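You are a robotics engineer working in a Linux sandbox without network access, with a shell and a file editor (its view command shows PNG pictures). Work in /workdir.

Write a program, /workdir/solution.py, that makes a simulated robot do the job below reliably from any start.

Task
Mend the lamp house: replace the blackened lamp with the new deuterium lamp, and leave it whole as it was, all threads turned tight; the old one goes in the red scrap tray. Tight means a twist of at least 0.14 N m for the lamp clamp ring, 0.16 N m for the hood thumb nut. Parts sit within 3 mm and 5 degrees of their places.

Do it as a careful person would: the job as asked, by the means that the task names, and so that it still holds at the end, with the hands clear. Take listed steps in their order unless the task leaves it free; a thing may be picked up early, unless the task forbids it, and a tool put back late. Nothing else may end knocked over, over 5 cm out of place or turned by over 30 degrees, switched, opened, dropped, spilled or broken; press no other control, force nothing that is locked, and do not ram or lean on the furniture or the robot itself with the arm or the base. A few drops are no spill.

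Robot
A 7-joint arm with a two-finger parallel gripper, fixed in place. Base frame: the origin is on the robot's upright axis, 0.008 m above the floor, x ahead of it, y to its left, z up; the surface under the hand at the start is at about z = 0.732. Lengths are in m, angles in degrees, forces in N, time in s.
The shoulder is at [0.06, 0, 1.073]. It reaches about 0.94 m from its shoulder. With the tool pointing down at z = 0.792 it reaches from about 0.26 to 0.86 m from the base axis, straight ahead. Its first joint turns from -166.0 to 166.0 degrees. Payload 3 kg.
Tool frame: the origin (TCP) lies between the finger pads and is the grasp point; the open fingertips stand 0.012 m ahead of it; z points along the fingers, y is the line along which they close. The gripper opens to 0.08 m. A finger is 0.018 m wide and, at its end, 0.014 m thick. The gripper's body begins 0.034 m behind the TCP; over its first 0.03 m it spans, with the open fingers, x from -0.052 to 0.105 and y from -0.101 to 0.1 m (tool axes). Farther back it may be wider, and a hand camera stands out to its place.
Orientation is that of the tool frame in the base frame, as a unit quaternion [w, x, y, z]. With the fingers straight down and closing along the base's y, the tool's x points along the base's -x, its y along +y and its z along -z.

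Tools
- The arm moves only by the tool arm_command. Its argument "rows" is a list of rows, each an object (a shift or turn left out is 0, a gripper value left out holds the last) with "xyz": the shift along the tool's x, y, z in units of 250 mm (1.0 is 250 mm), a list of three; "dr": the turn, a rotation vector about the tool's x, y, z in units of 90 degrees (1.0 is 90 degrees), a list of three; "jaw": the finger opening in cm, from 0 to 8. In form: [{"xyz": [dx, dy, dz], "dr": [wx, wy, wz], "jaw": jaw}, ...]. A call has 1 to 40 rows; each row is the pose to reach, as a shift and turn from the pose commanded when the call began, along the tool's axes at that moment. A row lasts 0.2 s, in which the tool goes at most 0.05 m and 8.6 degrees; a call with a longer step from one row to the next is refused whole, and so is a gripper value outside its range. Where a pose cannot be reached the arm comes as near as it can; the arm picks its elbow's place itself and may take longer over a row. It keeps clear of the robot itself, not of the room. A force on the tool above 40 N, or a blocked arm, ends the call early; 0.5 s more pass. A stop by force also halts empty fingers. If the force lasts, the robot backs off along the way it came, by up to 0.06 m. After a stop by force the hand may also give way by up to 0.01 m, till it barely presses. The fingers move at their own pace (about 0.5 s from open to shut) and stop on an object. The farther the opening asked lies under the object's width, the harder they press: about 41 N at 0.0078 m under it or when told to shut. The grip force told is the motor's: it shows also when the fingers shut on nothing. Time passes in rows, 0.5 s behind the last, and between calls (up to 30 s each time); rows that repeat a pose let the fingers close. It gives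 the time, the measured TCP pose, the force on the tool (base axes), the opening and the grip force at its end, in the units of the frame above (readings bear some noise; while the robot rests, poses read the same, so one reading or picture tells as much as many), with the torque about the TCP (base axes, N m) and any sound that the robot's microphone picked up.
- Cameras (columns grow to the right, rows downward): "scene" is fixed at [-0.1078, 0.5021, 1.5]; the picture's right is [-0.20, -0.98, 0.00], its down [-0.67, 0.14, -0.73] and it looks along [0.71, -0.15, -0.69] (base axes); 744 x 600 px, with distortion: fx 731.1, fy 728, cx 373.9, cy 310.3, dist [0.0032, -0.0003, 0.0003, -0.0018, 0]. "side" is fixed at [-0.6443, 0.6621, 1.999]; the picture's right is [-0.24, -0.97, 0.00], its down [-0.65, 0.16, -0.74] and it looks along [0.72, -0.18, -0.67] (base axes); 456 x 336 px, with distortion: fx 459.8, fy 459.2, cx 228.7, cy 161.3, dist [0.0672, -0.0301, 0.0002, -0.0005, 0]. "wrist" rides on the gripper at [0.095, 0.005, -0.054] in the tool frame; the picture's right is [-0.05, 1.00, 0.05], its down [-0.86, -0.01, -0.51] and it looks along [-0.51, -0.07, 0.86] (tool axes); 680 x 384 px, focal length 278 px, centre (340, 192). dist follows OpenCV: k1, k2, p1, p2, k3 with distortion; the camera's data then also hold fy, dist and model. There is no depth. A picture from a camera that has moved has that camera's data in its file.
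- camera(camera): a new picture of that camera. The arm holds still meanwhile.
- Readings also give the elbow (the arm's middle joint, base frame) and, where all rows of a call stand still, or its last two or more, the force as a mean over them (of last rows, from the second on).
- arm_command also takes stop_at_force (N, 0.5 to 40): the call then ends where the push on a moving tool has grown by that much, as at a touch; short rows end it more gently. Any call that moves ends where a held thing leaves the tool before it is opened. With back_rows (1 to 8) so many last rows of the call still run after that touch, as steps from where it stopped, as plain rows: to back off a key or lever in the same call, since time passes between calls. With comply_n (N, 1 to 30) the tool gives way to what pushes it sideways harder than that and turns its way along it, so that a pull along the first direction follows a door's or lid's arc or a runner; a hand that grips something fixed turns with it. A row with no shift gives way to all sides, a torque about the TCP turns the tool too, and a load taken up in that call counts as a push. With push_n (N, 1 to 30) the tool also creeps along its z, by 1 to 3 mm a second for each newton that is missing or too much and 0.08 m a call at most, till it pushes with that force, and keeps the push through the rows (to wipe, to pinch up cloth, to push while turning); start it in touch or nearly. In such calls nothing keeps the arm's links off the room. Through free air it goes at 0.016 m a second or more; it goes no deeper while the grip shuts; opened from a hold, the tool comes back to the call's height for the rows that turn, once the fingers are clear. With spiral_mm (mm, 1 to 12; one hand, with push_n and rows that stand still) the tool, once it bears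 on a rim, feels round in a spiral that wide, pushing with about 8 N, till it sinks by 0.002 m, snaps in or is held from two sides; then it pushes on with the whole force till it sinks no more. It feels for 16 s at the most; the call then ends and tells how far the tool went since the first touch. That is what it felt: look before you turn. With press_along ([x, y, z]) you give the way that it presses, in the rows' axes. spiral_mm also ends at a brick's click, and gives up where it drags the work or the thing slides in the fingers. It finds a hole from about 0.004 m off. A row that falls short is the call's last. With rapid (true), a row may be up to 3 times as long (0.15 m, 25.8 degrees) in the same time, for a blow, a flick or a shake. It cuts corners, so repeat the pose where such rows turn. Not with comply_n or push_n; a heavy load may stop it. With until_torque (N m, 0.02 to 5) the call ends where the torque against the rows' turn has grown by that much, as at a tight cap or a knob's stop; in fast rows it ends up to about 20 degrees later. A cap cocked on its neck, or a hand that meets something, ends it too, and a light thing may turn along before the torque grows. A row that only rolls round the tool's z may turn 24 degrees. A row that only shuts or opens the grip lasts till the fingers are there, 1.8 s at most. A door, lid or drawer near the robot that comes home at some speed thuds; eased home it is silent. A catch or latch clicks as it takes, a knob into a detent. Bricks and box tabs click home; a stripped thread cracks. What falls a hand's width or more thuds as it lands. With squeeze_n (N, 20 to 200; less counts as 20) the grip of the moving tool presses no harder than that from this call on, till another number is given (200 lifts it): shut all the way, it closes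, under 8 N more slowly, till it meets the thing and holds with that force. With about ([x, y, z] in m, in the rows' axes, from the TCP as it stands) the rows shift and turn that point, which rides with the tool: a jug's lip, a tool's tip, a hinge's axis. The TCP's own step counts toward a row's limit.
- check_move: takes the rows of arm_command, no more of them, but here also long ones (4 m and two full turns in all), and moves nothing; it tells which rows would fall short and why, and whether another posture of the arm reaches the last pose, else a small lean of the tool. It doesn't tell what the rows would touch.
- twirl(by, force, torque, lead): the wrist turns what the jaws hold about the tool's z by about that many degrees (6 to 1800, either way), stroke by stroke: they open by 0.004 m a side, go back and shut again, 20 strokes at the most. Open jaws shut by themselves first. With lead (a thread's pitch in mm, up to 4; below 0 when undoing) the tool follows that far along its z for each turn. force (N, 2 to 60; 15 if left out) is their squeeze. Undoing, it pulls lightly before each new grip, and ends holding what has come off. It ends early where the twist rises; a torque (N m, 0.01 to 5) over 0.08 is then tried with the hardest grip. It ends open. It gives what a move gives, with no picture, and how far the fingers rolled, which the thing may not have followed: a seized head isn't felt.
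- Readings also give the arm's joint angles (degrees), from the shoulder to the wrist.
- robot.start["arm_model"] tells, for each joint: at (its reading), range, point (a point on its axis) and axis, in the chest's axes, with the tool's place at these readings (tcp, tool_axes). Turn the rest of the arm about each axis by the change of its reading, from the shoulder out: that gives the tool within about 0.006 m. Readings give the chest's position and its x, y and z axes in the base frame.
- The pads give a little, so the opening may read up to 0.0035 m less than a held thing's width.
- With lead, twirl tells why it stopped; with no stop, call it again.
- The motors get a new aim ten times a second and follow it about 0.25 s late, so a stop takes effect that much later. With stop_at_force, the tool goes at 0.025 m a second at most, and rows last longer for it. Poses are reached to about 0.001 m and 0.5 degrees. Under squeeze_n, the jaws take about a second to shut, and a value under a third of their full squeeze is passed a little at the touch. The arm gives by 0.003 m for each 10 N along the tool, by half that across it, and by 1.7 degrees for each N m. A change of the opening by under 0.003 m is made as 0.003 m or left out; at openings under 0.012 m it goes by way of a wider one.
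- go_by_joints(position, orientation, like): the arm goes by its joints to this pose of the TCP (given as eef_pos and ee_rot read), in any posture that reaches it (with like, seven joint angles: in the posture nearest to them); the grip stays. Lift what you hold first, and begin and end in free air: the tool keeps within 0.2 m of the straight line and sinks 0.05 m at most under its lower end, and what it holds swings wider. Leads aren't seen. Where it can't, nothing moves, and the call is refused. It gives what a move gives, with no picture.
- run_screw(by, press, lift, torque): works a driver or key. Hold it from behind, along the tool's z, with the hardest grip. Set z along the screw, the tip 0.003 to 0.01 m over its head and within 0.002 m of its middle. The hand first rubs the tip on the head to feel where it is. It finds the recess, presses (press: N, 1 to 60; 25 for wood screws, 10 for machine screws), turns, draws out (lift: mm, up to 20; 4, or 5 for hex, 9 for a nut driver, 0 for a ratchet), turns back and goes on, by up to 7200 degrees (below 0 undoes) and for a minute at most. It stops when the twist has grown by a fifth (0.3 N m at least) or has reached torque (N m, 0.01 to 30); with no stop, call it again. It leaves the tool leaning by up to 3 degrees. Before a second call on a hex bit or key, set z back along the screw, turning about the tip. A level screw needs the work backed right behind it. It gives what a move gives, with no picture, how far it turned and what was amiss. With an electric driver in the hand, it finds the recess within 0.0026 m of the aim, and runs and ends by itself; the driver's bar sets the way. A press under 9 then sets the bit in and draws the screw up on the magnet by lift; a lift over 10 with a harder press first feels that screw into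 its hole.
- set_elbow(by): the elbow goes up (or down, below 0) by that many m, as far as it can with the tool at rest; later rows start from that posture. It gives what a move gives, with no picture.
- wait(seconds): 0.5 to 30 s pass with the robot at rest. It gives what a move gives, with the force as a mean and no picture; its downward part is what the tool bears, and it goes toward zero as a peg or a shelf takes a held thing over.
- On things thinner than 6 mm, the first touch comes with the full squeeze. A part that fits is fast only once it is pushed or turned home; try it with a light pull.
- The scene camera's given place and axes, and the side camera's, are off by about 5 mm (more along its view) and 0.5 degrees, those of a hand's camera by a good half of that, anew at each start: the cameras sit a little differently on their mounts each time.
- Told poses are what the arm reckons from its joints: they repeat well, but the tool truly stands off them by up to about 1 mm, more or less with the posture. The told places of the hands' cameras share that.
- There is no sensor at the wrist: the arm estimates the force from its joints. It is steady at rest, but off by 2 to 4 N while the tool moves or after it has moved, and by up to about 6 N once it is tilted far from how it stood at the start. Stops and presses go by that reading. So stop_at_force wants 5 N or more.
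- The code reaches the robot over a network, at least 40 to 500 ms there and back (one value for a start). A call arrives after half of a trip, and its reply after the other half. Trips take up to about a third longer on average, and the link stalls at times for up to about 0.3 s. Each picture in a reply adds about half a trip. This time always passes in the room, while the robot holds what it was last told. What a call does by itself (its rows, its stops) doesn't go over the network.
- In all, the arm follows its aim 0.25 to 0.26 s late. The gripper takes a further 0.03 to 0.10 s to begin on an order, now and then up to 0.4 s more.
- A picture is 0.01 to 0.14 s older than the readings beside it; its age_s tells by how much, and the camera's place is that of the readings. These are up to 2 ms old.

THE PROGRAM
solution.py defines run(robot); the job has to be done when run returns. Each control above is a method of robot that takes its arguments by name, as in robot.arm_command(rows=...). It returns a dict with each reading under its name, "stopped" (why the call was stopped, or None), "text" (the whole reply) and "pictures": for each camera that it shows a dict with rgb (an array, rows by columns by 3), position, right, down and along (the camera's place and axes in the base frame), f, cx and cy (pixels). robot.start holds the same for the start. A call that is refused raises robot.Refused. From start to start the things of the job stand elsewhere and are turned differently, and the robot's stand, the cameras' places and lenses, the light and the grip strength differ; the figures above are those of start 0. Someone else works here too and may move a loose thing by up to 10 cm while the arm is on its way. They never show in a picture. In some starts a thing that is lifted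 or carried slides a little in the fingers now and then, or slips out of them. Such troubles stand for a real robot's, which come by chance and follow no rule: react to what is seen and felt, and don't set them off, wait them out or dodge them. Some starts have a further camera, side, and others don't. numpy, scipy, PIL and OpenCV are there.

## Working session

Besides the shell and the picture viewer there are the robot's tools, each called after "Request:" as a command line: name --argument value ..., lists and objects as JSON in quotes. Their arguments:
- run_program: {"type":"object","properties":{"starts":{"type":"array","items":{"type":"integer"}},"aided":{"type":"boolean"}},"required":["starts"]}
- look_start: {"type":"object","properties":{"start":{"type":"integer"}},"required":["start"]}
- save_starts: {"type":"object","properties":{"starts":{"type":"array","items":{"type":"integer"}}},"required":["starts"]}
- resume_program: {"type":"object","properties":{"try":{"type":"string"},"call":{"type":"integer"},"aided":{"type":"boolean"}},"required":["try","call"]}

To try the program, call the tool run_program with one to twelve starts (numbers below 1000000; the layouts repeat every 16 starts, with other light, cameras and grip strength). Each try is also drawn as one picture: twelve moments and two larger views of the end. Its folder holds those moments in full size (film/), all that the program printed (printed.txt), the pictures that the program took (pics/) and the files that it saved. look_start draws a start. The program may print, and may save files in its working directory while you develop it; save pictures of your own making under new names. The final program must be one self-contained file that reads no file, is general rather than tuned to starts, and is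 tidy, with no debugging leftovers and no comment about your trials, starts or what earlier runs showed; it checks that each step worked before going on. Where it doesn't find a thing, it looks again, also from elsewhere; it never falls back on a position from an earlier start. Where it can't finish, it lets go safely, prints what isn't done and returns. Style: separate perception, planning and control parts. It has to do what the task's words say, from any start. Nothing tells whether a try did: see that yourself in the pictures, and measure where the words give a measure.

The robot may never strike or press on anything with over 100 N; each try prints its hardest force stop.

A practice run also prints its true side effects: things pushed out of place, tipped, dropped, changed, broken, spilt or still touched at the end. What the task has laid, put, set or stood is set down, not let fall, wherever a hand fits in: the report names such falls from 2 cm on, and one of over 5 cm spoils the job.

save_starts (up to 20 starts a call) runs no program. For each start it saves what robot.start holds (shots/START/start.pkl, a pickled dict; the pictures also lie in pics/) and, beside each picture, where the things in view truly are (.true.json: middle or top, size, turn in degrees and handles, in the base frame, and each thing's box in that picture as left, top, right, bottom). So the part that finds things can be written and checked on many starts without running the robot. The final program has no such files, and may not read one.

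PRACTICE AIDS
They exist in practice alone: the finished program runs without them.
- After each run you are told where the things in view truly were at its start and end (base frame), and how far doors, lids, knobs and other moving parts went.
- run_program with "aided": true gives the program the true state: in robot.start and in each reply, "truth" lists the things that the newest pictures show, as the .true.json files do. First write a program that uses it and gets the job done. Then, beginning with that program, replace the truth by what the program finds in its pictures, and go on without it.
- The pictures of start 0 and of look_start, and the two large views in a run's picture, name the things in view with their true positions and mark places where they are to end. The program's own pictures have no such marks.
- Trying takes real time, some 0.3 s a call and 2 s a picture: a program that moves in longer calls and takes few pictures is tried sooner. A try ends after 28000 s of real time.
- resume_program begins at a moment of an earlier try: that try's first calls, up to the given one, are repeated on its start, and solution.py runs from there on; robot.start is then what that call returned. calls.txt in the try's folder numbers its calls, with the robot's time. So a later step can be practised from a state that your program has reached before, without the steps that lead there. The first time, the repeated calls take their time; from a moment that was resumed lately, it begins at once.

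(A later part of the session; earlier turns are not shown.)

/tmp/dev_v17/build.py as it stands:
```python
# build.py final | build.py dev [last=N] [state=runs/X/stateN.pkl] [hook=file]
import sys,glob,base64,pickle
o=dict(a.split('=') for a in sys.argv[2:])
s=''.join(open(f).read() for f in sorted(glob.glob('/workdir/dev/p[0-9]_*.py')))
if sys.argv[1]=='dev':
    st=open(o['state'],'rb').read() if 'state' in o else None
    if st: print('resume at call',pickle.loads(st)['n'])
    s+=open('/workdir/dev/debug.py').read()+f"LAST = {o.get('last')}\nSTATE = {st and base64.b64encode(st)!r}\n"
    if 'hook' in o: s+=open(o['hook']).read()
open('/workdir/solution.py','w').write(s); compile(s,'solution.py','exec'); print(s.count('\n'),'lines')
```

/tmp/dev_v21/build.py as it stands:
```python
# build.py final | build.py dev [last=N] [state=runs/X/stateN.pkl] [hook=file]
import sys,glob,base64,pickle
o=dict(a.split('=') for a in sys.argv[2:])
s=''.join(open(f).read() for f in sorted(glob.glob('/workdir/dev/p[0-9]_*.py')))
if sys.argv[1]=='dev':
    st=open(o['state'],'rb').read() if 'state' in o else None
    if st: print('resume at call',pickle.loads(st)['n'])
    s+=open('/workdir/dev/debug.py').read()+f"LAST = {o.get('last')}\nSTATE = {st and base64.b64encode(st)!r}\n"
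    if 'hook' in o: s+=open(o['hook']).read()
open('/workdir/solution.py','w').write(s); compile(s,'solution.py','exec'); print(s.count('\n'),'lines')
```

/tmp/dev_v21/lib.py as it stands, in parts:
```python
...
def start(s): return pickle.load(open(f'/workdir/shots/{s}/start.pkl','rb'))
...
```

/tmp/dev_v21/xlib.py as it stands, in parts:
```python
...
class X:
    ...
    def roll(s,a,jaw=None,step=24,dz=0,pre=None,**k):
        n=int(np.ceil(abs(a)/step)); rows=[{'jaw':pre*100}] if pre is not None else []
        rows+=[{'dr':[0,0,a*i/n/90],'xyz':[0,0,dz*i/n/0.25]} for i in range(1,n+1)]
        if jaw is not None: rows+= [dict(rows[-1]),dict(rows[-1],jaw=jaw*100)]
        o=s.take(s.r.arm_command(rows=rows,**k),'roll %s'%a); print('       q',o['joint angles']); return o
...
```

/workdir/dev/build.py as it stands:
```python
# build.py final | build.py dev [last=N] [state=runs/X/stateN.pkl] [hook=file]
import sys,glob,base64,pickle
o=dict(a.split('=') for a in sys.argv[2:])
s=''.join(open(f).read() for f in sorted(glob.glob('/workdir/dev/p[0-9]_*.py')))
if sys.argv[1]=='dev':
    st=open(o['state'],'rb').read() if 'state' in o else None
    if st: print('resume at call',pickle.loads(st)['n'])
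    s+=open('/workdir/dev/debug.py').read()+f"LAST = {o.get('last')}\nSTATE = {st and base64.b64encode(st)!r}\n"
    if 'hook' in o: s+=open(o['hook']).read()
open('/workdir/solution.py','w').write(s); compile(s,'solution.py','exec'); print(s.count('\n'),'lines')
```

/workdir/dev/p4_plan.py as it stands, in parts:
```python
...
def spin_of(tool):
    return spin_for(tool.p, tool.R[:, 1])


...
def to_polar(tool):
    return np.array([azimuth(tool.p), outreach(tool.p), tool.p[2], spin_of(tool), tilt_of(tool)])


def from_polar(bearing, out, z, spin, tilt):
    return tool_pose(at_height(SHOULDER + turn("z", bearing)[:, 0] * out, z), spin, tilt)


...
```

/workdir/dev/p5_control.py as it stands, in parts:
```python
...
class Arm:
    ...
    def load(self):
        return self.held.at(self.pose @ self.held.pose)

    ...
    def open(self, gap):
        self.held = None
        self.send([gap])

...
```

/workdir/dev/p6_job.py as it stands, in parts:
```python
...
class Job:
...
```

```bash
cd /workdir && cut -c1-700 runs/024_start131/log.txt | head -60
```

```text
[1 t=1]     ELBOW [58 -35 66 140 36 61 100] -> [60 -33 65 140 34 60 102] e=[0.0 -0.1 0.1]
[1 t=1] STEP 0 find the lamp house, the tray and the new lamp
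[2 t=1]     PIC 0 scene
[2 t=1]      fit find_house 0.87 base d=[2.5 4.0 -0.5] [0.0 0.0 173.0]
[2 t=1]      fit find_leaflet 0.98 leaflet d=[3.4 0.7 0.0] [-0.0 -0.0 1.6]
[2 t=1]   find_house  -> True cpu=4.7
[3 t=10]    TEXT clock: 10.1 | eef_pos: [-0.0598, 0.5367, 1.0431] | ee_rot: [0.002, -0.432, 0.902, 0.001] | wrist_force: [-2.0, 1.4, -1.4] | moment: [-0.09, -0.25, -0.05] | finger_gap: 0.0799 | grip_force: 0.2 | joint angles: [-2.7, -72.8, 75.9, 114.6, 68.4, 94.8, 8.3] | elbow: [-0.232, 0.0938, 1.1861] | out of reach, approached as far as the arm can: row 7 (row 7: the arm would meet the robot's body; short by 0.028 m and 5.0 degrees) | joints allow a turn about the tool's z of: [110.0, 0.0] | chest position: [-0.0, -0.0, 1.073] | chest axes: [[1.0, -0.0001, 0.0], [0.0001, 1.0, 0.0], [0.0, 0.0, 1.0]] FROM [-210.6 351.9 1017.9] spin=232 tilt=-0 STEPS [-195.7 382.5 1042.9] spin=-116 tilt=-0 [-
[3 t=10]     . 13  [-59.8 536.7 1043.1] spin=-51 tilt=-0 e=[0.0 0.0 0.0] F=[-2.0 1.4 -1.4] Mz=-0.05 gap=79.9 g=0.2  
[4 t=11]     ELBOW [-3 -73 76 115 68 95 8] -> [-3 -73 76 115 68 95 8] e=[-0.3 -0.1 0.0]
[4 t=11] STEP 0 find the lamp house, the tray and the new lamp
[5 t=11]     PIC 1 scene
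[5 t=11]      fit find_house 0.87 base d=[2.2 4.2 -0.3] [0.0 0.0 172.9]
[5 t=11]      fit find_leaflet 0.98 leaflet d=[3.4 0.8 0.0] [-0.0 0.0 1.6]
[5 t=11]   find_house  -> True cpu=4.7
[6 t=18]    TEXT clock: 17.6 | eef_pos: [-0.0601, 0.5366, 1.0431] | ee_rot: [0.002, -0.431, 0.902, 0.001] | wrist_force: [-1.9, 1.5, -1.5] | moment: [-0.11, -0.24, -0.02] | finger_gap: 0.0799 | grip_force: 0.2 | joint angles: [-2.7, -72.8, 75.9, 114.7, 68.4, 94.8, 8.4] | elbow: [-0.232, 0.0938, 1.1861] | out of reach, approached as far as the arm can: row 1 (row 1: the arm would meet the robot's body; short by 0.044 m and 7.0 degrees) | joints allow a turn about the tool's z of: [110.0, 0.0] | chest position: [-0.0, -0.0, 1.073] | chest axes: [[1.0, 0.0, 0.0], [0.0, 1.0, 0.0], [0.0, 0.0, 1.0]] FROM [-59.8 536.7 1043.1] spin=-51 tilt=-0 STEPS [-30.5 557.1 1068.1] spin=-41 tilt=-0 [0.8 575.9 1
[6 t=18]     . 7  [-60.1 536.6 1043.1] spin=-52 tilt=-0 e=[0.0 0.0 0.0] F=[-1.9 1.5 -1.5] Mz=-0.02 gap=79.9 g=0.2  
[7 t=19]     ELBOW [-3 -73 76 115 68 95 8] -> [-3 -73 76 115 68 95 8] e=[0.0 0.0 0.0]
[7 t=19] STEP 0 find the lamp house, the tray and the new lamp
[8 t=19]     PIC 2 scene
[8 t=19]      fit find_house 0.87 base d=[1.9 4.4 -0.3] [0.0 0.0 172.9]
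[8 t=19]      fit find_leaflet 0.98 leaflet d=[3.5 0.8 0.0] [-0.0 0.0 1.6]
[8 t=19]   find_house  -> True cpu=4.8
[9 t=25]    TEXT clock: 25.2 | eef_pos: [-0.0601, 0.5366, 1.0431] | ee_rot: [0.002, -0.431, 0.902, 0.001] | wrist_force: [-1.8, 1.5, -1.5] | moment: [-0.1, -0.22, -0.04] | finger_gap: 0.0799 | grip_force: 0.0 | joint angles: [-2.7, -72.8, 75.9, 114.7, 68.3, 94.8, 8.4] | elbow: [-0.232, 0.0938, 1.1861] | out of reach, approached as far as the arm can: row 1 (row 1: the arm would meet the robot's body; short by 0.044 m and 7.0 degrees) | joints allow a turn about the tool's z of: [110.0, 0.0] | chest position: [-0.0, -0.0, 1.073] | chest axes: [[1.0, 0.0, 0.0], [0.0, 1.0, 0.0], [0.0, 0.0, 1.0]] FROM [-60.1 536.6 1043.1] spin=-52 tilt=-0 STEPS [-30.8 557.1 1068.1] spin=-41 tilt=-0 [0.5 575.9 10
[9 t=25]     . 7  [-60.1 536.6 1043.1] spin=-52 tilt=-0 e=[0.0 0.0 0.0] F=[-1.8 1.5 -1.5] Mz=-0.04 gap=79.9 g=0.0  
[10 t=26]     ELBOW [-3 -73 76 115 68 95 8] -> [-3 -73 76 115 68 95 8] e=[0.0 0.0 0.0]
[10 t=26] STEP 0 find the lamp house, the tray and the new lamp
[11 t=26]     PIC 3 scene
[11 t=26]      fit find_house 0.87 base d=[1.7 4.5 -0.2] [0.0 0.0 172.9]
[11 t=26]      fit find_leaflet 0.98 leaflet d=[3.4 1.0 0.0] [-0.0 0.0 1.6]
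[11 t=26]   find_house  -> True cpu=4.7
[12 t=33]    TEXT clock: 32.7 | eef_pos: [-0.0601, 0.5366, 1.0431] | ee_rot: [0.002, -0.431, 0.902, 0.001] | wrist_force: [-1.8, 1.4, -1.5] | moment: [-0.11, -0.2, -0.03] | finger_gap: 0.0799 | grip_force: 0.1 | joint angles: [-2.7, -72.8, 75.9, 114.7, 68.3, 94.8, 8.4] | elbow: [-0.232, 0.0938, 1.1861] | out of reach, approached as far as the arm can: row 1 (row 1: the arm would meet the robot's body; short by 0.044 m and 7.0 degrees) | joints allow a turn about the tool's z of: [110.0, 0.0] | chest position: [-0.0, -0.0, 1.073] | chest axes: [[1.0, 0.0, 0.0], [0.0, 1.0, 0.0], [0.0, 0.0, 1.0]] FROM [-60.1 536.6 1043.1] spin=-52 tilt=-0 STEPS [-30.8 557.1 1068.1] spin=-41 tilt=-0 [0.4 576.0 1
[12 t=33]     . 7  [-60.1 536.6 1043.1] spin=-52 tilt=-0 e=[0.0 0.0 0.0] F=[-1.8 1.4 -1.5] Mz=-0.03 gap=79.9 g=0.1  
[13 t=34]     ELBOW [-3 -73 76 115 68 95 8] -> [-3 -73 76 115 68 95 8] e=[0.0 0.0 0.0]
[14 t=36]     . 4  [-38.1 439.1 1039.3] spin=-51 tilt=0 e=[0.2 0.0 0.6] F=[-0.5 -0.1 -0.9] Mz=0.08 gap=79.9 g=0.0  
[15 t=37]     ELBOW [2 -96 64 132 76 114 -2] -> [2 -96 64 132 76 114 -2] e=[0.5 0.1 0.5]
```

```bash
cd /workdir && cat dev/p4_plan.py
```

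```text
# =============================================================================
# Planning
# =============================================================================

DOWN = np.diag([-1.0, 1.0, -1.0])
SPINS = (-90, 195)
UPPER_ARM, FOREARM, FOREARM_CRANK = 0.3266, 0.3928, 12.1
WRIST_OFFSET, TOOL_LENGTH, FINGERTIP = 0.088, 0.207, 0.012
KNUCKLE = Shape([Cylinder(0.065, -0.06, 0.06)], grain=0.05)
MARGINS = {"base": 0.0025, "leaflet": 0.015, "holder": 0.005, "tray": 0.003, "old lamp": 0.0015, "new lamp": 0.0015}
FREE = 0.015
STROKE_PLAY = 0.009

Leeway = namedtuple("Leeway", "height spins")


def azimuth(point):
    return heading(point - SHOULDER)


def tool_pose(point, spin, tilt=0.0):
    """The tool pointing down: spun against the way from the shoulder, and tilted about its closing line."""
    return Pose(point, turn("z", azimuth(point) + spin) @ DOWN @ turn("y", tilt))


def spin_for(point, closing):
    """The spin at which the fingers close along this direction."""
    return wrap(heading(closing) - 90 - azimuth(point) - np.mean(SPINS)) + np.mean(SPINS)


def spin_of(tool):
    return spin_for(tool.p, tool.R[:, 1])


def tilt_of(tool):
    return heading((-tool.R[2, 2], tool.R[2, 0]))


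def lean_of(held):
    """The tilt of the tool at which the held thing is upright; 0 if no tilt makes it so."""
    x, y, z = held.pose.R[:, 2]
    return heading((-z, x)) if abs(y) < 0.7 else 0.0


def to_polar(tool):
    return np.array([azimuth(tool.p), outreach(tool.p), tool.p[2], spin_of(tool), tilt_of(tool)])


def from_polar(bearing, out, z, spin, tilt):
    return tool_pose(at_height(SHOULDER + turn("z", bearing)[:, 0] * out, z), spin, tilt)


def knuckle(tool):
    """Where the wrist's middle joint lies, beside the tool's axis."""
    wrist = tool.p - TOOL_LENGTH * tool.R[:, 2]
    inward = -turn("z", azimuth(tool.p))[:, 0]
    return wrist + WRIST_OFFSET * unit(inward - (inward @ tool.R[:, 2]) * tool.R[:, 2])


def wrist_allows(tool):
    """Whether the wrist can take the pose with the elbow up, within its range and without flipping over."""
    joint = knuckle(tool)
    span = length(joint - SHOULDER)
    opening = np.degrees(np.arccos(np.clip((FOREARM ** 2 + span ** 2 - UPPER_ARM ** 2) / (2 * FOREARM * span), -1, 1)))
    pitch = heading((outreach(joint), SHOULDER[2] - joint[2])) + opening + FOREARM_CRANK
    _, sideways, upward = tool.R[:, 2] @ turn("z", azimuth(joint)) @ turn("y", pitch)
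    roll = spin_of(tool) + heading((-upward, sideways))
    return 0.4 * abs(sideways) - upward > 0.05 and SPINS[0] - 15 < roll < SPINS[1] + 8


def slack(tool):
    """How much farther the arm could stretch."""
    return UPPER_ARM + FOREARM - length(knuckle(tool) - SHOULDER)


def in_reach(tool, spare):
    """Whether the arm can take the pose with so much slack to spare."""
    return (SPINS[0] - 1 < spin_of(tool) < SPINS[1] + 1 and outreach(tool.p) > 0.24
            and slack(tool) > spare and wrist_allows(tool))


def drawn_in(tool):
    """The pose, drawn toward the shoulder where it is at the end of the arm's reach."""
    return tool.shifted(unit(SHOULDER - knuckle(tool)) * max(0, 0.003 - slack(tool)))


def way_out(tool):
    """The direction in which an empty hand leaves a grasp: between upward and backward."""
    return unit(UP - tool.R[:, 2])


def width_of(thing, tool):
    """The thing's width between the finger pads."""
    points = tool.local(thing.cloud)
    beside = np.maximum(np.abs(points[:, 0]) - 0.009, np.abs(points[:, 2]) - 0.01)
    return np.ptp(points[beside < max(0, beside.min() + 0.002), 1])


def opening_for(thing, tool):
    return min(0.08, width_of(thing, tool) + 0.014)


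def gripped(thing, tool):
    """The thing in the tool frame, once the pads have squared it and drawn it to their middle."""
    pose = tool.inverse() @ thing.pose
    line = max(pose.R.T, key=lambda axis: abs(axis[1])) if thing.shape.boxy else pose.R[:, 2]
    held = thing.at(Pose(R=swing(line, line * ((0, 1, 0) if abs(line[1]) > 0.7 else (1, 0, 1)))) @ pose)
    return held.at(held.pose.shifted((0, -held.middle[1], 0)))


def is_fit_to_place(held):
    """Whether the part lies in the hand as it must to go to its place."""
    if PARTS[held.name].thread:
        return held.pose.tilt > 177 and length(held.pose.p[:2]) < 0.0015
    return held.pose.tilt > {OLD_LAMP: 100, NEW_LAMP: 162}.get(held.shape, 172)


class Planner:
    """Chooses poses and paths at which the hand and its load are clear of what is known.

    It shuns the tool poses in `failed`.
    """

    def __init__(self, sight, arm):
        self.sight, self.arm = sight, arm
        self.failed = []

    def clearance(self, tool, gap, held=None, dip=0.0):
        """The room that is left round the hand and its load. The fingertips may `dip` below the table's top."""
        hand = hand_at(tool, gap)
        bodies = [Thing("knuckle", KNUCKLE, Pose(knuckle(tool))), *([held.at(tool @ held.pose)] if held else [])]
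        lowest = np.min(hand.cloud[:, 2] + dip * (hand.shape.cloud[:, 2] > 0))
        free = min(lowest, *(body.bottom for body in bodies)) - self.sight.level - 0.002
        for thing in self.sight.things.values():
            cloud = thing.cloud
            for body in (hand, *bodies):
                low, high = body.shape.bounds
                local = body.nominal(cloud)
                near = cloud[np.all((local > low - 0.04) & (local < high + 0.04), axis=1)]
                if len(near):
                    free = min(free, body.distance(near).min() - MARGINS.get(thing.name, 0.001))
        return free

    def lifted(self, tool, gap, most):
        """The pose raised just enough to be clear, or None."""
        rise = 0.0
        while rise <= most:
            free = self.clearance(tool.shifted(rise * UP), gap)
            if free >= 0:
                return tool.shifted(rise * UP)
            rise += 0.0002 - free
        return None

    def hover(self, tool, gap, held=None, least=0.02):
        """The nearest pose over this one from which the hand can travel."""
        way = UP if held else way_out(tool)
        for rise in np.arange(least, 0.35, 0.005):
            if self.clearance(tool.shifted(rise * way), gap, held) >= FREE:
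                break
        return tool.shifted(rise * way)

    def waypoint(self, bearing, out, z, spin, tilt):
        """The polar pose, straightened, drawn in and raised until the arm can pass through it."""
        while True:
            tool = from_polar(bearing, out, z, spin, tilt)
            if abs(tilt) > 1 and not wrist_allows(tool):
                tilt *= 0.75
            elif slack(tool) < 0.006 and out > 0.4:
                out -= 0.01 - slack(tool)
            elif (free := self.clearance(tool, self.arm.gap, self.arm.held)) < FREE:
                z += FREE - free + 0.008
            else:
                return bearing, out, z, spin, tilt

    def route(self, goal):
        """A path round the arm's axis and over whatever is in the way: low with a load, high without."""
        start, end = to_polar(self.arm.aim), to_polar(goal)
        start[3] = self.arm.spin
        distance, turning = length((goal.p - self.arm.aim.p)[:2]), np.abs(end - start)[[0, 3, 4]].sum()
        stations = np.linspace(start, end, int(max(distance / 0.02, turning / 8)) + 2)
        low, high = sorted((start[2], end[2]))
        stations[1:-1, 2] = low if self.arm.held else high + min(0.025, 0.2 * distance)
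        count = np.arange(len(stations))
        for _ in range(2):
            stations[:, 2] = np.max(stations[:, 2] - 0.015 * np.abs(count - count[:, None]), axis=1)
            for station in stations[1:-1]:
                station[:] = self.waypoint(*station)
        return [from_polar(*station) for station in stations[1:-1]] + [goal]

    def effort(self, tool):
        """How unwelcome a pose is, in degrees of tilt."""
        return (abs(tilt_of(tool)) + 0.02 * abs(spin_of(tool) - spin_of(self.arm.aim))
                + 3000 * max(0, 0.012 - slack(tool)) + 40 * sum(is_near(tool, old, 0.02, 18) for old in self.failed))

    def elbow_room(self, tool, gap, thing):
        """How far the hand stays from the thing's neighbours, up to 2 cm."""
        hand = hand_at(tool, gap)
        cloud = np.vstack([other.cloud for other in self.sight.things.values() if other.name != thing.name])
        cloud = cloud[(cloud[:, 2] > hand.bottom) & (np.linalg.norm(cloud - tool.p, axis=1) < 0.17)]
        return hand.distance(cloud).min(initial=0.02)

    def leeway(self, part):
        """How low the hand can go round the part on its thread, and through which spins it can turn there."""
        point = self.sight.seated(part.name).pose.p + PARTS[part.name].grip * part.scale * UP
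        gap, spins = 2 * part.radius + STROKE_PLAY, np.arange(*SPINS, 2)
        tools = (self.lifted(tool_pose(point, spin), gap, 0.008) for spin in spins[::8])
        point[2] = min((tool.p[2] for tool in tools if tool), default=point[2]) + 0.0003
        runs = itertools.groupby(spins, key=lambda spin: self.clearance(tool_pose(point, spin), gap) >= 0)
        window = max((list(run) for clear, run in runs if clear), key=lambda run: min(len(run), 15) + len(run) // 30,
                     default=[])
        if len(window) < 6:
            raise Mishap(f"there is no room to turn the {part.name}")
        return Leeway(point[2], (window[0], window[-1]))

    # Taking

    def closings(self, thing):
        """The lines along which the fingers can close on the part, in groups: the better ones first."""
        axis = thing.pose.R[:, 2]
        if thing.shape.boxy:
            return [[next(line for line in thing.pose.R.T[1::-1] if abs(line[2]) < 0.75)]]
        if abs(axis[2]) > 0.95:
            return [[turn("z", self.sight.things["base"].pose.yaw + yaw)[:, 0] for yaw in range(0, 180, 15)]]
        return [[np.cross(UP, axis)], [axis]]

    def grasps(self, thing):
        """The tool poses that take the part, those nearest to its axis first."""
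        part, axis = PARTS[thing.name], thing.pose.R[:, 2]
        grip = part.grip if axis[2] > 0.9 else min(part.grip, part.shape.height - 0.002)
        grip_point = thing.pose.apply(UP * thing.scale * (part.shape.height - grip if axis[2] < -0.9 else grip))
        for closings in self.closings(thing):
            point = thing.middle if closings[0] @ axis > 0.9 else grip_point
            tools = [tool_pose(point, spin_for(point, side * closing), tilt)
                     for closing in closings for side in (-1, 1) for tilt in range(-30, 61, 5)]
            tools = [tool for tool in tools if in_reach(tool, -0.008)]
            tools.sort(key=lambda tool: 2 * angle_between(-tool.R[:, 2], axis) + self.effort(tool))
            for _, alike in itertools.groupby(tools, key=lambda tool: round(tilt_of(tool))):
                rated = []
                for tool in alike:
                    gap = opening_for(thing, tool)
                    if clear := self.lifted(drawn_in(tool), gap, 0.006):
                        rated.append((self.effort(tool) - 500 * self.elbow_room(clear, gap, thing), clear))
                yield from (tool for _, tool in sorted(rated, key=lambda pair: pair[0]))

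    def grasp(self, thing, target=None):
        """A grasp with which the part can be put at the target with some play, else the best there is, else None."""
        if PARTS[thing.name].thread and self.sight.in_house(thing):
            leeway = self.leeway(thing)
            height = max(leeway.height, thing.pose.p[2] + PARTS[thing.name].grip * thing.scale)
            return tool_pose(at_height(thing.pose.p, height), np.mean(leeway.spins))
        first, play = None, (-8, 8) if thing.shape in MARKS else (0,)
        for tool in self.grasps(thing):
            first = first or tool
            held = gripped(thing, tool)
            if target is None or all(self.placing(held, target @ Pose(R=turn("z", yaw))) for yaw in play):
                return tool
            if not is_fit_to_place(held):
                break
        return first

    # Putting

    def can_put(self, tool, held):
        return in_reach(tool, 0.003) and self.clearance(tool, opening_for(held, Pose()), dip=0.006) >= 0

    def placing(self, held, target):
        """The tool pose that brings the held part to the target (a lamp at any turn that looks alike), or None."""
        if not is_fit_to_place(held):
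            return None
        if PARTS[held.name].thread:
            tool = tool_pose(target.p, self.leeway(held).spins[1] - 2)
            return tool.shifted(-tool.R @ held.pose.p)
        gap, alike = opening_for(held, Pose()), {OLD_LAMP: 10, NEW_LAMP: MARKS[NEW_LAMP].period}.get(held.shape, 360)
        tools = (target @ Pose(R=turn("z", yaw)) @ held.pose.inverse() for yaw in range(0, 360, alike))
        return min((tool for tool in tools if self.can_put(tool, held)),
                   key=lambda tool: self.effort(tool) - 500 * self.elbow_room(tool, gap, held), default=None)

    def spots(self, radius, berth=0.08):
        """A few free places on the table, well apart: first the near ones with this berth round them."""
        table = self.sight.table
        clouds = [(thing.cloud[::5, :2], thing.top - self.sight.level) for thing in self.sight.things.values()]
        rated = []
        for spot in table[::3]:
            if 0.42 < outreach(spot) < 0.70 and all(length((spot - old.p)[:2]) > 0.07 for old in self.failed):
                inland = np.sum(np.linalg.norm(table - spot, axis=1) < 0.13) / (np.pi * 6.5 ** 2)
                room = [(np.linalg.norm(cloud - spot[:2], axis=1).min() - radius, top) for cloud, top in clouds]
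                if inland > 0.75 and min(room)[0] > 0.035:
                    crowding = sum(max(0, berth + 0.03 * (top > 0.04) - free) for free, top in room)
                    rated.append((length((spot - self.arm.pose.p)[:2]) + 4 * crowding + max(0, 0.97 - inland), spot))
        spots = []
        for _, spot in sorted(rated, key=lambda pair: pair[0]):
            if len(spots) < 5 and all(length(spot - other) > 0.07 for other in spots):
                spots.append(spot.copy())
        return spots

    def parking(self, held):
        """The tool pose that sets the held part on the table: upright if it can, else on its side. Or None.

        A boxy part is left where the hand can take it either way round.
        """
        lean = lean_of(held)
        spots = self.spots(held.radius, 0.16 if abs(lean) > 30 else 0.08)
        spins = [spin for spin in range(*SPINS, 15) if not held.shape.boxy or abs(spin - np.mean(SPINS)) > 45]
        for rest, spot, off in itertools.product((0, 90, 180), spots, np.linspace(0, PARTS[held.name].settles, 6)):
            tilt = lean - np.sign(lean) * (rest + off)
            liked = 90 if rest else spin_of(self.arm.aim)
            for spin in sorted(spins, key=lambda spin: abs(spin - liked)) if abs(tilt) < 62 else ():
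                tool = held.resting(tool_pose(spot, spin, tilt).R @ held.pose.R, spot).pose @ held.pose.inverse()
                if slack(tool) > 0.02 and self.can_put(tool, held):
                    return tool
        return None

    # Looking

    def viewpoint(self, point, height, spin):
        """A pose from which the hand camera looks at the point."""
        tool = from_polar(azimuth(point), np.clip(outreach(point), 0.36, 0.76), self.sight.level + height, spin, 0)
        return self.hover(tool, 0.08, self.arm.held, least=0)

    def lookouts(self, near):
        """Poses that overlook the table, beginning over this point."""
        yield self.viewpoint(near, 0.25, 90)
        for bearing, out, spin in ((0, 0.45, 0), (25, 0.7, 180), (-25, 0.7, 180), (-45, 0.5, 90), (45, 0.5, 90)):
            bearing = np.clip(azimuth(near) + bearing, -40, 120)
            yield self.viewpoint(SHOULDER + turn("z", bearing)[:, 0] * out, 0.33, spin)
```

```bash
cd /workdir && python3 - <<'E'
import pickle,glob,numpy as np
for f in sorted(glob.glob('shots/*/start.pkl'),key=lambda s:int(s.split('/')[1])):
    d=pickle.load(open(f,'rb')); print(f.split('/')[1],np.round(d['eef_pos'],2),np.round(d['ee_rot'],2),np.round(d['joint angles']))
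print(d['arm_model'])
E
cat runs/024_start131/calls.txt | cut -c1-400 | head; ls runs/024_start131 runs/024_start131/film
```

```text
0 [0.45 0.06 1.04] [0. 0. 1. 0.] [  8. -25.   1. 148.   0.  57.   8.]
1 [0.4  0.09 1.07] [0. 0. 1. 0.] [ 15. -35.   0. 152.   0.  63.  15.]
2 [0.38 0.13 1.1 ] [-0.  0.  1.  0.] [ 23. -38.  -2. 150.  -1.  68.  22.]
3 [0.3  0.47 1.03] [0. 0. 1. 0.] [ 61.  -1.   1. 126.   0.  55.  63.]
4 [0.02 0.51 1.05] [-0. -0.  1.  0.] [ 60.  -6.  35. 128.   4.  57.  92.]
5 [0.41 0.21 1.1 ] [ 0. -0.  1.  0.] [ 31. -26.   0. 141.   0.  65.  31.]
6 [0.45 0.   1.12] [0. 0. 1. 0.] [ -0. -30.   0. 142.   0.  68.   0.]
7 [0.25 0.4  1.03] [0. 0. 1. 0.] [ 64. -14.   1. 141.   0.  54.  64.]
8 [0.43 0.23 1.04] [0. 0. 1. 0.] [ 31. -18.   2. 142.   0.  56.  32.]
9 [-0.04  0.48  1.1 ] [ 0. -0.  1.  0.] [ 54. -16.  45. 127.  12.  65.  92.]
10 [0.35 0.41 1.1 ] [0. 0. 1. 0.] [ 54.  -9.   1. 124.   0.  64.  55.]
11 [0.45 0.22 1.11] [0. 0. 1. 0.] [ 29. -20.   0. 134.   0.  66.  29.]
12 [0.4  0.09 1.08] [0. 0. 1. 0.] [ 14. -36.   0. 152.   0.  64.  14.]
13 [0.37 0.31 1.11] [-0.  0.  1.  0.] [ 45. -20.   0. 134.   0.  66.  45.]
14 [0.39 0.29 1.04] [-0.  0.  1. -0.] [ 42. -16.   0. 142.   0.  55.  42.]
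15 [0.4  0.09 1.12] [0. 0. 1. 0.] [ 13. -37.   2. 146.   1.  71.  14.]
16 [0.33 0.45 1.06] [0. 0. 1. 0.] [ 59.  -3.   0. 124.   0.  59.  59.]
17 [0.39 0.3  1.13] [0. 0. 1. 0.] [ 41. -20.   1. 132.   0.  69.  42.]
18 [0.33 0.35 1.1 ] [0. 0. 1. 0.] [ 52. -19.   0. 135.   0.  64.  52.]
19 [0.29 0.48 1.1 ] [0. 0. 1. 0.] [ 62.  -4.   2. 118.   0.  66.  64.]
20 [0.22 0.38 1.11] [0. 0. 1. 0.] [ 66. -26.   1. 140.   0.  66.  66.]
21 [ 0.45 -0.18  1.12] [0. 0. 1. 0.] [-17. -23.  -7. 135.  -3.  67. -22.]
22 [0.47 0.1  1.04] [0. 0. 1. 0.] [ 13. -19.   1. 144.   0.  55.  13.]
23 [0.37 0.24 1.12] [-0.  0.  1.  0.] [ 37. -29.   1. 140.   1.  69.  38.]
24 [0.39 0.11 1.07] [-0. -0.  1.  0.] [ 19. -35.  -1. 152.  -0.  63.  19.]
25 [0.44 0.28 1.07] [0. 0. 1. 0.] [ 36. -13.   1. 134.   0.  60.  36.]
26 [0.25 0.49 1.09] [0. 0. 1. 0.] [ 68.  -5.   1. 121.   0.  64.  69.]
27 [0.26 0.49 1.1 ] [ 0. -0.  1.  0.] [ 67.  -4.   1. 119.   0.  65.  68.]
28 [-0.    0.51  1.13] [0. 0. 1. 0.] [ 28. -19.  63. 118.  18.  72.  84.]
29 [0.1  0.53 1.1 ] [0. 0. 1. 0.] [ 78.  -5.   7. 119.   1.  66.  85.]
30 [0.12 0.44 1.11] [0. 0. 1. 0.] [ 77. -19.   5. 133.   2.  66.  81.]
31 [0.36 0.33 1.05] [0. 0. 1. 0.] [ 47. -17.   0. 140.   0.  57.  48.]
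34 [0.39 0.14 1.08] [0. 0. 1. 0.] [ 26. -35.  -3. 151.  -2.  64.  25.]
50 [0.46 0.18 1.1 ] [0. 0. 1. 0.] [ 24. -21.   0. 136.   0.  65.  24.]
1002 [0.37 0.42 1.09] [ 0.  0.  1. -0.] [ 54.  -5.   0. 122.  -0.  63.  54.]
5007 [-0.1   0.44  1.08] [0. 0. 1. 0.] [ 80. -17.  28. 133.   9.  62. 103.]
{'at': [79.86, -16.92, 28.42, 133.18, 9.0, 62.09, 102.97], 'range': [[-164.0, 164.0], [-99.0, 99.0], [-164.0, 164.0], [6.0, 174.0], [-164.0, 164.0], [-33.0, 179.0], [-209.0, 119.0]], 'point': [[0.06, 0.0, 0.0], [0.06, 0.0, 0.0], [0.0438, -0.0905, 0.3023], [0.0174, -0.0153, 0.3234], [-0.08, 0.3497, 0.2157], [-0.08, 0.3497, 0.2157], [-0.0998, 0.4354, 0.1087]], 'axis': [[0.0, 0.0, 1.0], [-0.9844, 0.1761, 0.0], [-0.0512, -0.2864, 0.9567], [-0.9459, -0.2933, -0.1385], [-0.1985, 0.8611, -0.4681], [-0.9744, -0.2247, -0.0002], [0.0002, 0.0, -1.0]], 'slides': [False, False, False, False, False, False, False], 'tcp': [-0.0997, 0.4354, 0.0087], 'tool_axes': [[-1.0, -0.0002, -0.0002], [-0.0002, 1.0, 0.0], [0.0002, 0.0, -1.0]]}
1 1.1 s set_elbow
2 1.4 s camera
3 10.1 s arm_command
4 11.2 s set_elbow
5 11.6 s camera
6 17.6 s arm_command
7 18.7 s set_elbow
8 19.1 s camera
9 25.2 s arm_command
10 26.3 s set_elbow
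runs/024_start131:
calls.txt
ctx.pkl
film
film.png
log.txt
pics
printed.txt
solution.py
state0.pkl

runs/024_start131/film:
00_0s.png
01_1s.png
02_10s.png
03_10s.png
04_12s.png
05_18s.png
06_19s.png
07_25s.png
08_27s.png
09_27s.png
10_33s.png
11_37s.png
```

View /workdir/runs/024_start131/film.png

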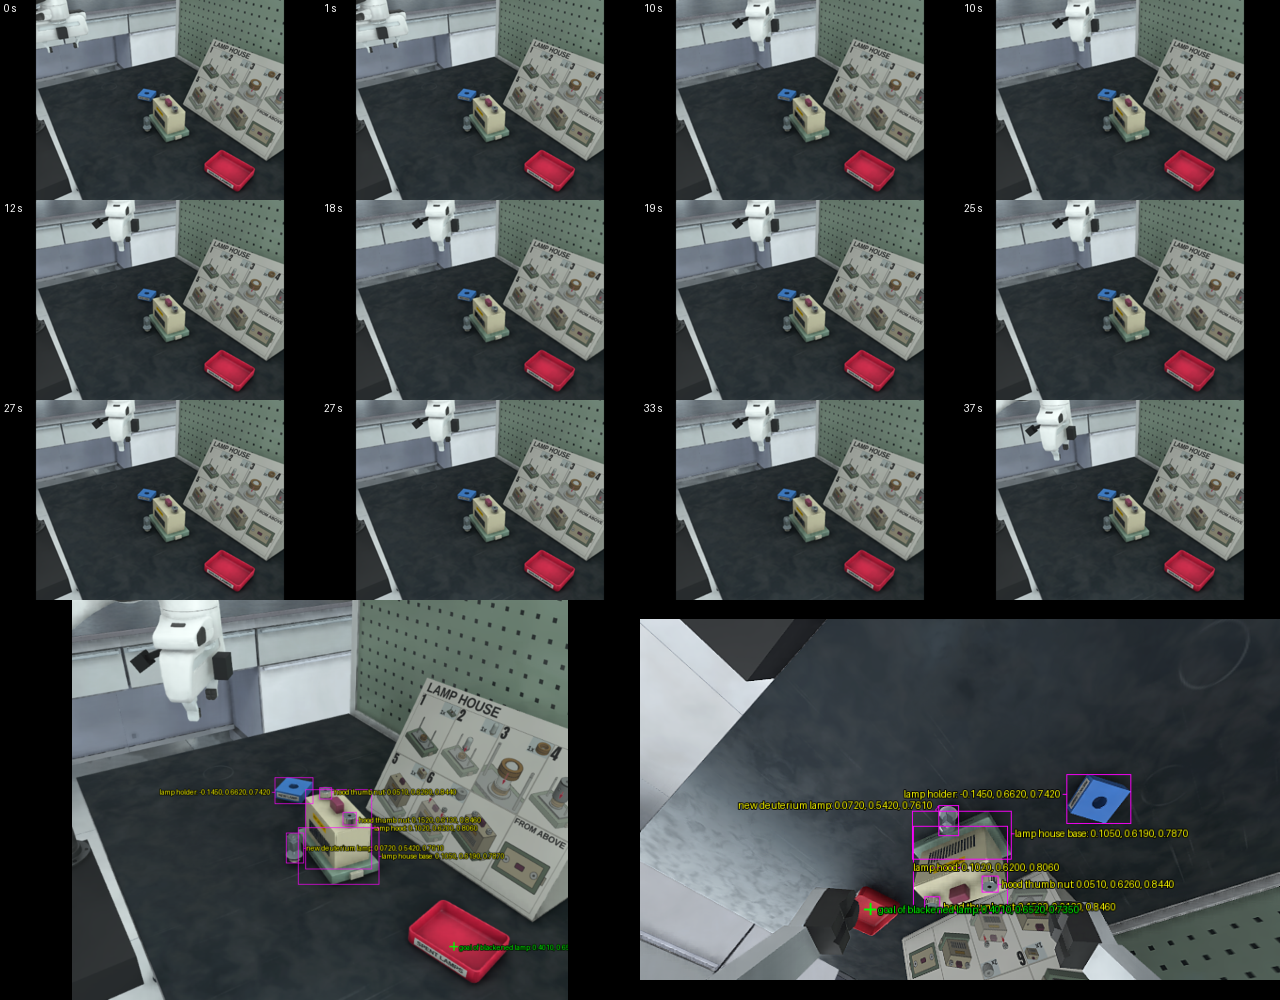

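```bash
cd /workdir && grep -h "ELBOW" runs/02[1-4]_*/log.txt | cut -c1-120 | head -40; cat > /tmp/hook1.py <<'E'

def run(robot):
    job = Job(robot); arm = job.arm
    print(arm.joints)
    r = robot.set_elbow(by=0.3); print(r['text'])
    b, out, z, spin, _ = to_polar(arm.aim)
    for k, goal in enumerate([from_polar(b, out, z, 90, 0), from_polar(b, 0.45, z, 0, 0)]):
        r = robot.go_by_joints(position=list(goal.p), orientation=list(np.roll(Rotation.from_matrix(goal.R).as_quat(), 1)), like=[b, -15, 0, 135, 0, 60, -spin_of(goal)])
        print(r['text'])
E
python3 dev/build.py dev hook=/tmp/hook1.py
```

```text
[11 t=23]     ELBOW [20 48 37 77 -30 65 -171] -> [36 42 12 77 -10 61 -180] e=[-0.1 0.2 -0.2]
[125 t=296]     ELBOW [36 22 26 135 -21 26 -90] -> [37 22 26 135 -22 26 -89] e=[-0.2 -0.1 -0.5]
[9 t=18]     ELBOW [55 25 34 111 -18 49 -83] -> [72 22 16 112 -8 47 -90] e=[-0.3 0.1 -0.1]
[12 t=21]     ELBOW [58 24 30 112 -16 48 -174] -> [77 22 10 112 -5 47 -181] e=[0.0 0.4 0.1]
[60 t=140]     ELBOW [78 38 26 121 -34 28 -157] -> [87 35 18 122 -24 26 -164] e=[-0.2 -0.4 0.3]
[124 t=264]     ELBOW [72 16 26 149 -22 18 -89] -> [72 16 26 149 -22 18 -89] e=[0.2 0.4 -0.4]
[452 t=808]     ELBOW [58 23 30 109 -15 52 -76] -> [58 23 30 109 -15 52 -76] e=[-0.1 0.4 -0.7]
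[461 t=826]     ELBOW [60 28 28 111 -18 45 -74] -> [72 26 15 111 -10 44 -80] e=[-0.4 0.4 0.1]
[473 t=844]     ELBOW [51 30 33 111 -22 46 -177] -> [59 28 24 111 -16 44 -182] e=[-0.2 0.2 -0.3]
[510 t=978]     ELBOW [62 30 31 109 -21 46 -178] -> [71 28 22 110 -15 45 -182] e=[-0.6 -0.4 0.7]
[11 t=21]     ELBOW [36 40 32 88 -23 59 -172] -> [43 37 22 89 -15 57 -176] e=[-0.1 0.2 0.2]
[59 t=142]     ELBOW [47 41 30 117 -38 32 -155] -> [68 36 10 119 -13 27 -171] e=[0.3 -0.2 -0.2]
[420 t=813]     ELBOW [36 39 25 91 -20 54 -181] -> [44 38 16 92 -12 52 -185] e=[-0.1 0.0 0.1]
[9 t=19]     ELBOW [6 27 28 107 -16 50 -85] -> [20 24 12 108 -7 49 -91] e=[-0.5 0.6 0.2]
[12 t=22]     ELBOW [8 26 26 107 -14 50 -176] -> [8 26 26 107 -14 50 -176] e=[-0.1 -0.7 0.4]
[60 t=147]     ELBOW [-4 26 28 142 -40 19 -151] -> [8 24 18 144 -28 15 -160] e=[-0.0 -0.3 -0.9]
[95 t=227]     ELBOW [-16 37 28 121 -34 30 -157] -> [-8 34 20 122 -25 27 -162] e=[0.3 0.4 -0.1]
[128 t=286]     ELBOW [13 15 29 148 -21 20 -90] -> [13 15 29 148 -21 20 -90] e=[0.3 -0.3 -0.4]
[391 t=760]     ELBOW [-15 44 50 99 -39 57 -169] -> [15 32 14 101 -9 48 -186] e=[-0.1 0.4 -0.4]
[9 t=18]     ELBOW [33 42 26 82 -20 61 -84] -> [40 40 16 82 -12 59 -88] e=[0.1 0.5 -0.3]
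[12 t=21]     ELBOW [29 43 31 82 -24 61 -173] -> [37 41 21 82 -16 60 -177] e=[-0.3 0.4 -0.0]
[63 t=146]     ELBOW [31 34 26 126 -32 27 -158] -> [39 32 19 126 -23 25 -164] e=[-0.1 0.7 0.4]
[128 t=277]     ELBOW [28 43 32 84 -25 60 -177] -> [33 41 25 84 -19 59 -180] e=[-0.1 -0.1 -0.1]
[302 t=561]     ELBOW [80 28 -52 143 -71 17 -38] -> [57 20 -29 142 -81 27 -34] e=[-0.1 -0.6 -0.1]
[329 t=604]     ELBOW [38 18 27 147 -26 19 -113] -> [38 18 27 147 -26 19 -113] e=[-0.3 -0.8 0.7]
[332 t=608]     ELBOW [26 -17 43 145 16 49 -102] -> [46 -14 23 145 7 48 -96] e=[0.1 0.0 0.4]
[438 t=803]     ELBOW [52 27 25 115 -18 41 -94] -> [75 25 2 116 -1 40 -104] e=[0.2 -1.2 -0.3]
[535 t=1118]     ELBOW [46 53 -25 68 23 64 -10] -> [41 51 -17 68 15 62 -7] e=[0.5 0.2 -0.8]
[9 t=17]     ELBOW [28 37 36 94 -25 57 -80] -> [34 35 28 95 -19 56 -84] e=[0.0 0.1 -0.1]
[12 t=21]     ELBOW [22 40 44 94 -32 59 -167] -> [34 35 28 95 -19 56 -174] e=[-0.1 0.1 0.3]
[57 t=130]     ELBOW [31 34 32 128 -40 28 -152] -> [55 29 10 130 -14 22 -170] e=[0.4 -0.2 -0.2]
[380 t=706]     ELBOW [30 35 27 98 -19 52 -180] -> [42 32 13 98 -9 50 -186] e=[0.4 -0.4 -0.2]
[405 t=807]     ELBOW [77 35 -28 98 20 53 21] -> [70 33 -20 98 14 52 25] e=[0.0 0.3 -0.5]
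[417 t=829]     ELBOW [40 41 27 87 -21 57 -181] -> [47 40 19 87 -14 56 -184] e=[0.1 -0.5 -0.2]
[486 t=967]     ELBOW [84 42 -28 86 22 57 51] -> [77 40 -20 87 15 56 55] e=[0.2 0.0 0.3]
[11 t=19]     ELBOW [39 47 38 79 -30 64 -170] -> [54 42 17 80 -13 60 -178] e=[-0.6 -0.4 -0.6]
[419 t=776]     ELBOW [33 8 26 144 -7 28 -100] -> [33 8 25 144 -7 28 -100] e=[0.6 -0.1 0.5]
[448 t=825]     ELBOW [30 46 42 88 -34 59 -173] -> [62 37 0 90 -0 53 -192] e=[-0.4 0.7 0.3]
[483 t=945]     ELBOW [99 49 -47 89 39 60 60] -> [74 38 -14 90 11 53 75] e=[0.1 -0.2 -0.3]
[495 t=968]     ELBOW [43 55 40 71 -35 66 -176] -> [52 50 25 72 -22 62 -182] e=[-0.4 0.3 0.3]
2123 lines
```

Request:
run_program --starts '[131]' --aided true

```text
start 131: the program crashed; ended at 2 s after 2 calls; force stops 0; side effects: none; picture: runs/025_start131/film.png
truly, at the start (base frame, m): new deuterium lamp middle [0.072, 0.542, 0.761], turned 99.0 degrees; lamp hood middle [0.102, 0.62, 0.806], turned -7.0 degrees; hood thumb nut middle [0.051, 0.626, 0.844], turned -7.0 degrees; hood thumb nut middle [0.152, 0.613, 0.846], turned -83.0 degrees; red scrap tray top [0.401, 0.652, 0.735], turned 14.0 degrees; lamp holder middle [-0.145, 0.662, 0.742], turned 36.0 degrees
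truly, at the end (base frame, m): new deuterium lamp middle [0.072, 0.542, 0.761], turned 99.0 degrees; lamp hood middle [0.102, 0.62, 0.806], turned -7.0 degrees; hood thumb nut middle [0.051, 0.626, 0.844], turned -7.0 degrees; hood thumb nut middle [0.152, 0.613, 0.846], turned -83.0 degrees; red scrap tray top [0.401, 0.652, 0.735], turned 14.0 degrees; lamp holder middle [-0.145, 0.662, 0.742], turned 36.0 degrees
[58.0, -34.7, 65.9, 140.1, 36.1, 61.3, 100.0]
clock: 1.1
eef_pos: [-0.2106, 0.3518, 1.018]
ee_rot: [0.002, 0.0, 1.0, 0.0]
wrist_force: [-0.1, -0.3, -1.2]
moment: [-0.02, 0.03, -0.03]
finger_gap: 0.0799
grip_force: 0.1
joint angles: [59.7, -32.9, 64.7, 140.3, 34.2, 60.2, 101.5]
elbow: [-0.0761, -0.0852, 1.3579]
out of reach, approached as far as the arm can: row 1
chest position: [0.0001, -0.0, 1.073]
chest axes: [[1.0, 0.0, -0.0001], [0.0, 1.0, 0.0], [0.0001, 0.0, 1.0]]
Traceback (most recent call last):
  File "solution.py", line 2122, in run
    r = robot.go_by_joints(position=list(goal.p), orientation=list(np.roll(Rotation.from_matrix(goal.R).as_quat(), 1)), like=[b, -15, 0, 135, 0, 60, -spin_of(goal)])
Refused: it found no way there; nothing moved
```

View /workdir/start0/pics/000_side.png

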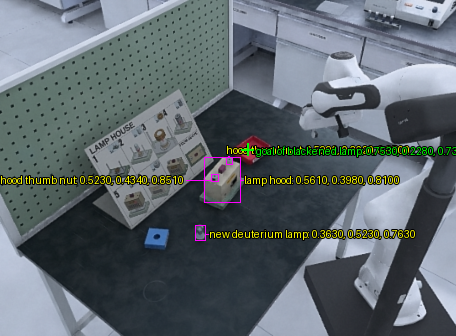

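```bash
cd /workdir && cat > /tmp/hook1.py <<'E'

def run(robot):
    job = Job(robot); arm = job.arm
    print(arm.joints)
    b, out, z, spin, _ = to_polar(arm.aim)
    for bb, oo, zz, ss in [(b, out, z, -90), (b, out, z, 0), (b, out, z + .05, -60), (110, .48, z + .05, 0), (90, .48, z + .05, 0), (70, .48, z + .05, 0), (110, .48, z + .05, 0), (127, .48, z + .05, 0), (127, .48, z + .05, 90), (127, .44, z, 90)]:
        goal = from_polar(bb, oo, zz, ss, 0)
        try:
            r = robot.go_by_joints(position=list(goal.p), orientation=list(np.roll(Rotation.from_matrix(goal.R).as_quat(), 1)), like=[bb, -15, 0, 135, 0, 60, -ss])
            print(bb, oo, zz, ss, r['text'].replace('\n', ' | '))
        except robot.Refused as e:
            print(bb, oo, zz, ss, 'REFUSED', e)
E
python3 dev/build.py dev hook=/tmp/hook1.py
```

```text
2126 lines
```

Request:
run_program --starts '[131]' --aided true

```text
start 131: the program ran to its end; ended at 4 s after 10 calls; force stops 0; side effects: none; picture: runs/026_start131/film.png
truly, at the start (base frame, m): new deuterium lamp middle [0.072, 0.542, 0.761], turned 99.0 degrees; lamp hood middle [0.102, 0.62, 0.806], turned -7.0 degrees; hood thumb nut middle [0.051, 0.626, 0.844], turned -7.0 degrees; hood thumb nut middle [0.152, 0.613, 0.846], turned -83.0 degrees; red scrap tray top [0.401, 0.652, 0.735], turned 14.0 degrees; lamp holder middle [-0.145, 0.662, 0.742], turned 36.0 degrees
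truly, at the end (base frame, m): new deuterium lamp middle [0.072, 0.542, 0.761], turned 99.0 degrees; lamp hood middle [0.102, 0.62, 0.806], turned -7.0 degrees; hood thumb nut middle [0.051, 0.626, 0.844], turned -7.0 degrees; hood thumb nut middle [0.152, 0.613, 0.846], turned -83.0 degrees; red scrap tray top [0.401, 0.652, 0.735], turned 14.0 degrees; lamp holder middle [-0.145, 0.662, 0.742], turned 36.0 degrees
[58.0, -34.7, 65.9, 140.1, 36.1, 61.3, 100.0]
127.55914857767677 0.4439121196813622 1.0179 -90 REFUSED it found no way there; nothing moved
127.55914857767677 0.4439121196813622 1.0179 0 REFUSED it found no way there; nothing moved
127.55914857767677 0.4439121196813622 1.0679 -60 REFUSED it found no way there; nothing moved
110 0.48 1.0679 0 REFUSED it found no way there; nothing moved
90 0.48 1.0679 0 REFUSED it found no way there; nothing moved
70 0.48 1.0679 0 REFUSED it found no way there; nothing moved
110 0.48 1.0679 0 REFUSED it found no way there; nothing moved
127 0.48 1.0679 0 REFUSED it found no way there; nothing moved
127 0.48 1.0679 90 REFUSED it found no way there; nothing moved
127 0.44 1.0179 90 REFUSED it found no way there; nothing moved
```

```bash
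cd /workdir && ls runs/026_start131/pics shots/0 shots/0/pics; python3 - <<'E'
import glob
from PIL import Image
fs=sorted(glob.glob('shots/*/pics/*side.png'),key=lambda s:int(s.split('/')[1]))
print([f.split('/')[1] for f in fs])
fs=fs[:12]
W,H=480,350
m=Image.new('RGB',(4*W,3*H))
for i,f in enumerate(fs): m.paste(Image.open(f).resize((W,H)),(i%4*W,i//4*H))
m.save('/tmp/sides.png')
E
```

```text
runs/026_start131/pics:
000_scene.json
000_scene.png
000_side.json
000_side.png
000_wrist.json
000_wrist.png

shots/0:
pics
start.pkl

shots/0/pics:
000_scene.json
000_scene.png
000_scene.true.json
000_side.json
000_side.png
000_side.true.json
000_wrist.json
000_wrist.png
000_wrist.true.json
['0', '1', '2', '3', '4', '5', '6', '7', '8', '9', '10', '11', '12', '13', '14', '15', '16', '17', '18', '19', '20', '21', '22', '23', '24', '25', '26', '27', '28', '29', '30', '31', '34', '50', '1002', '5007']
```

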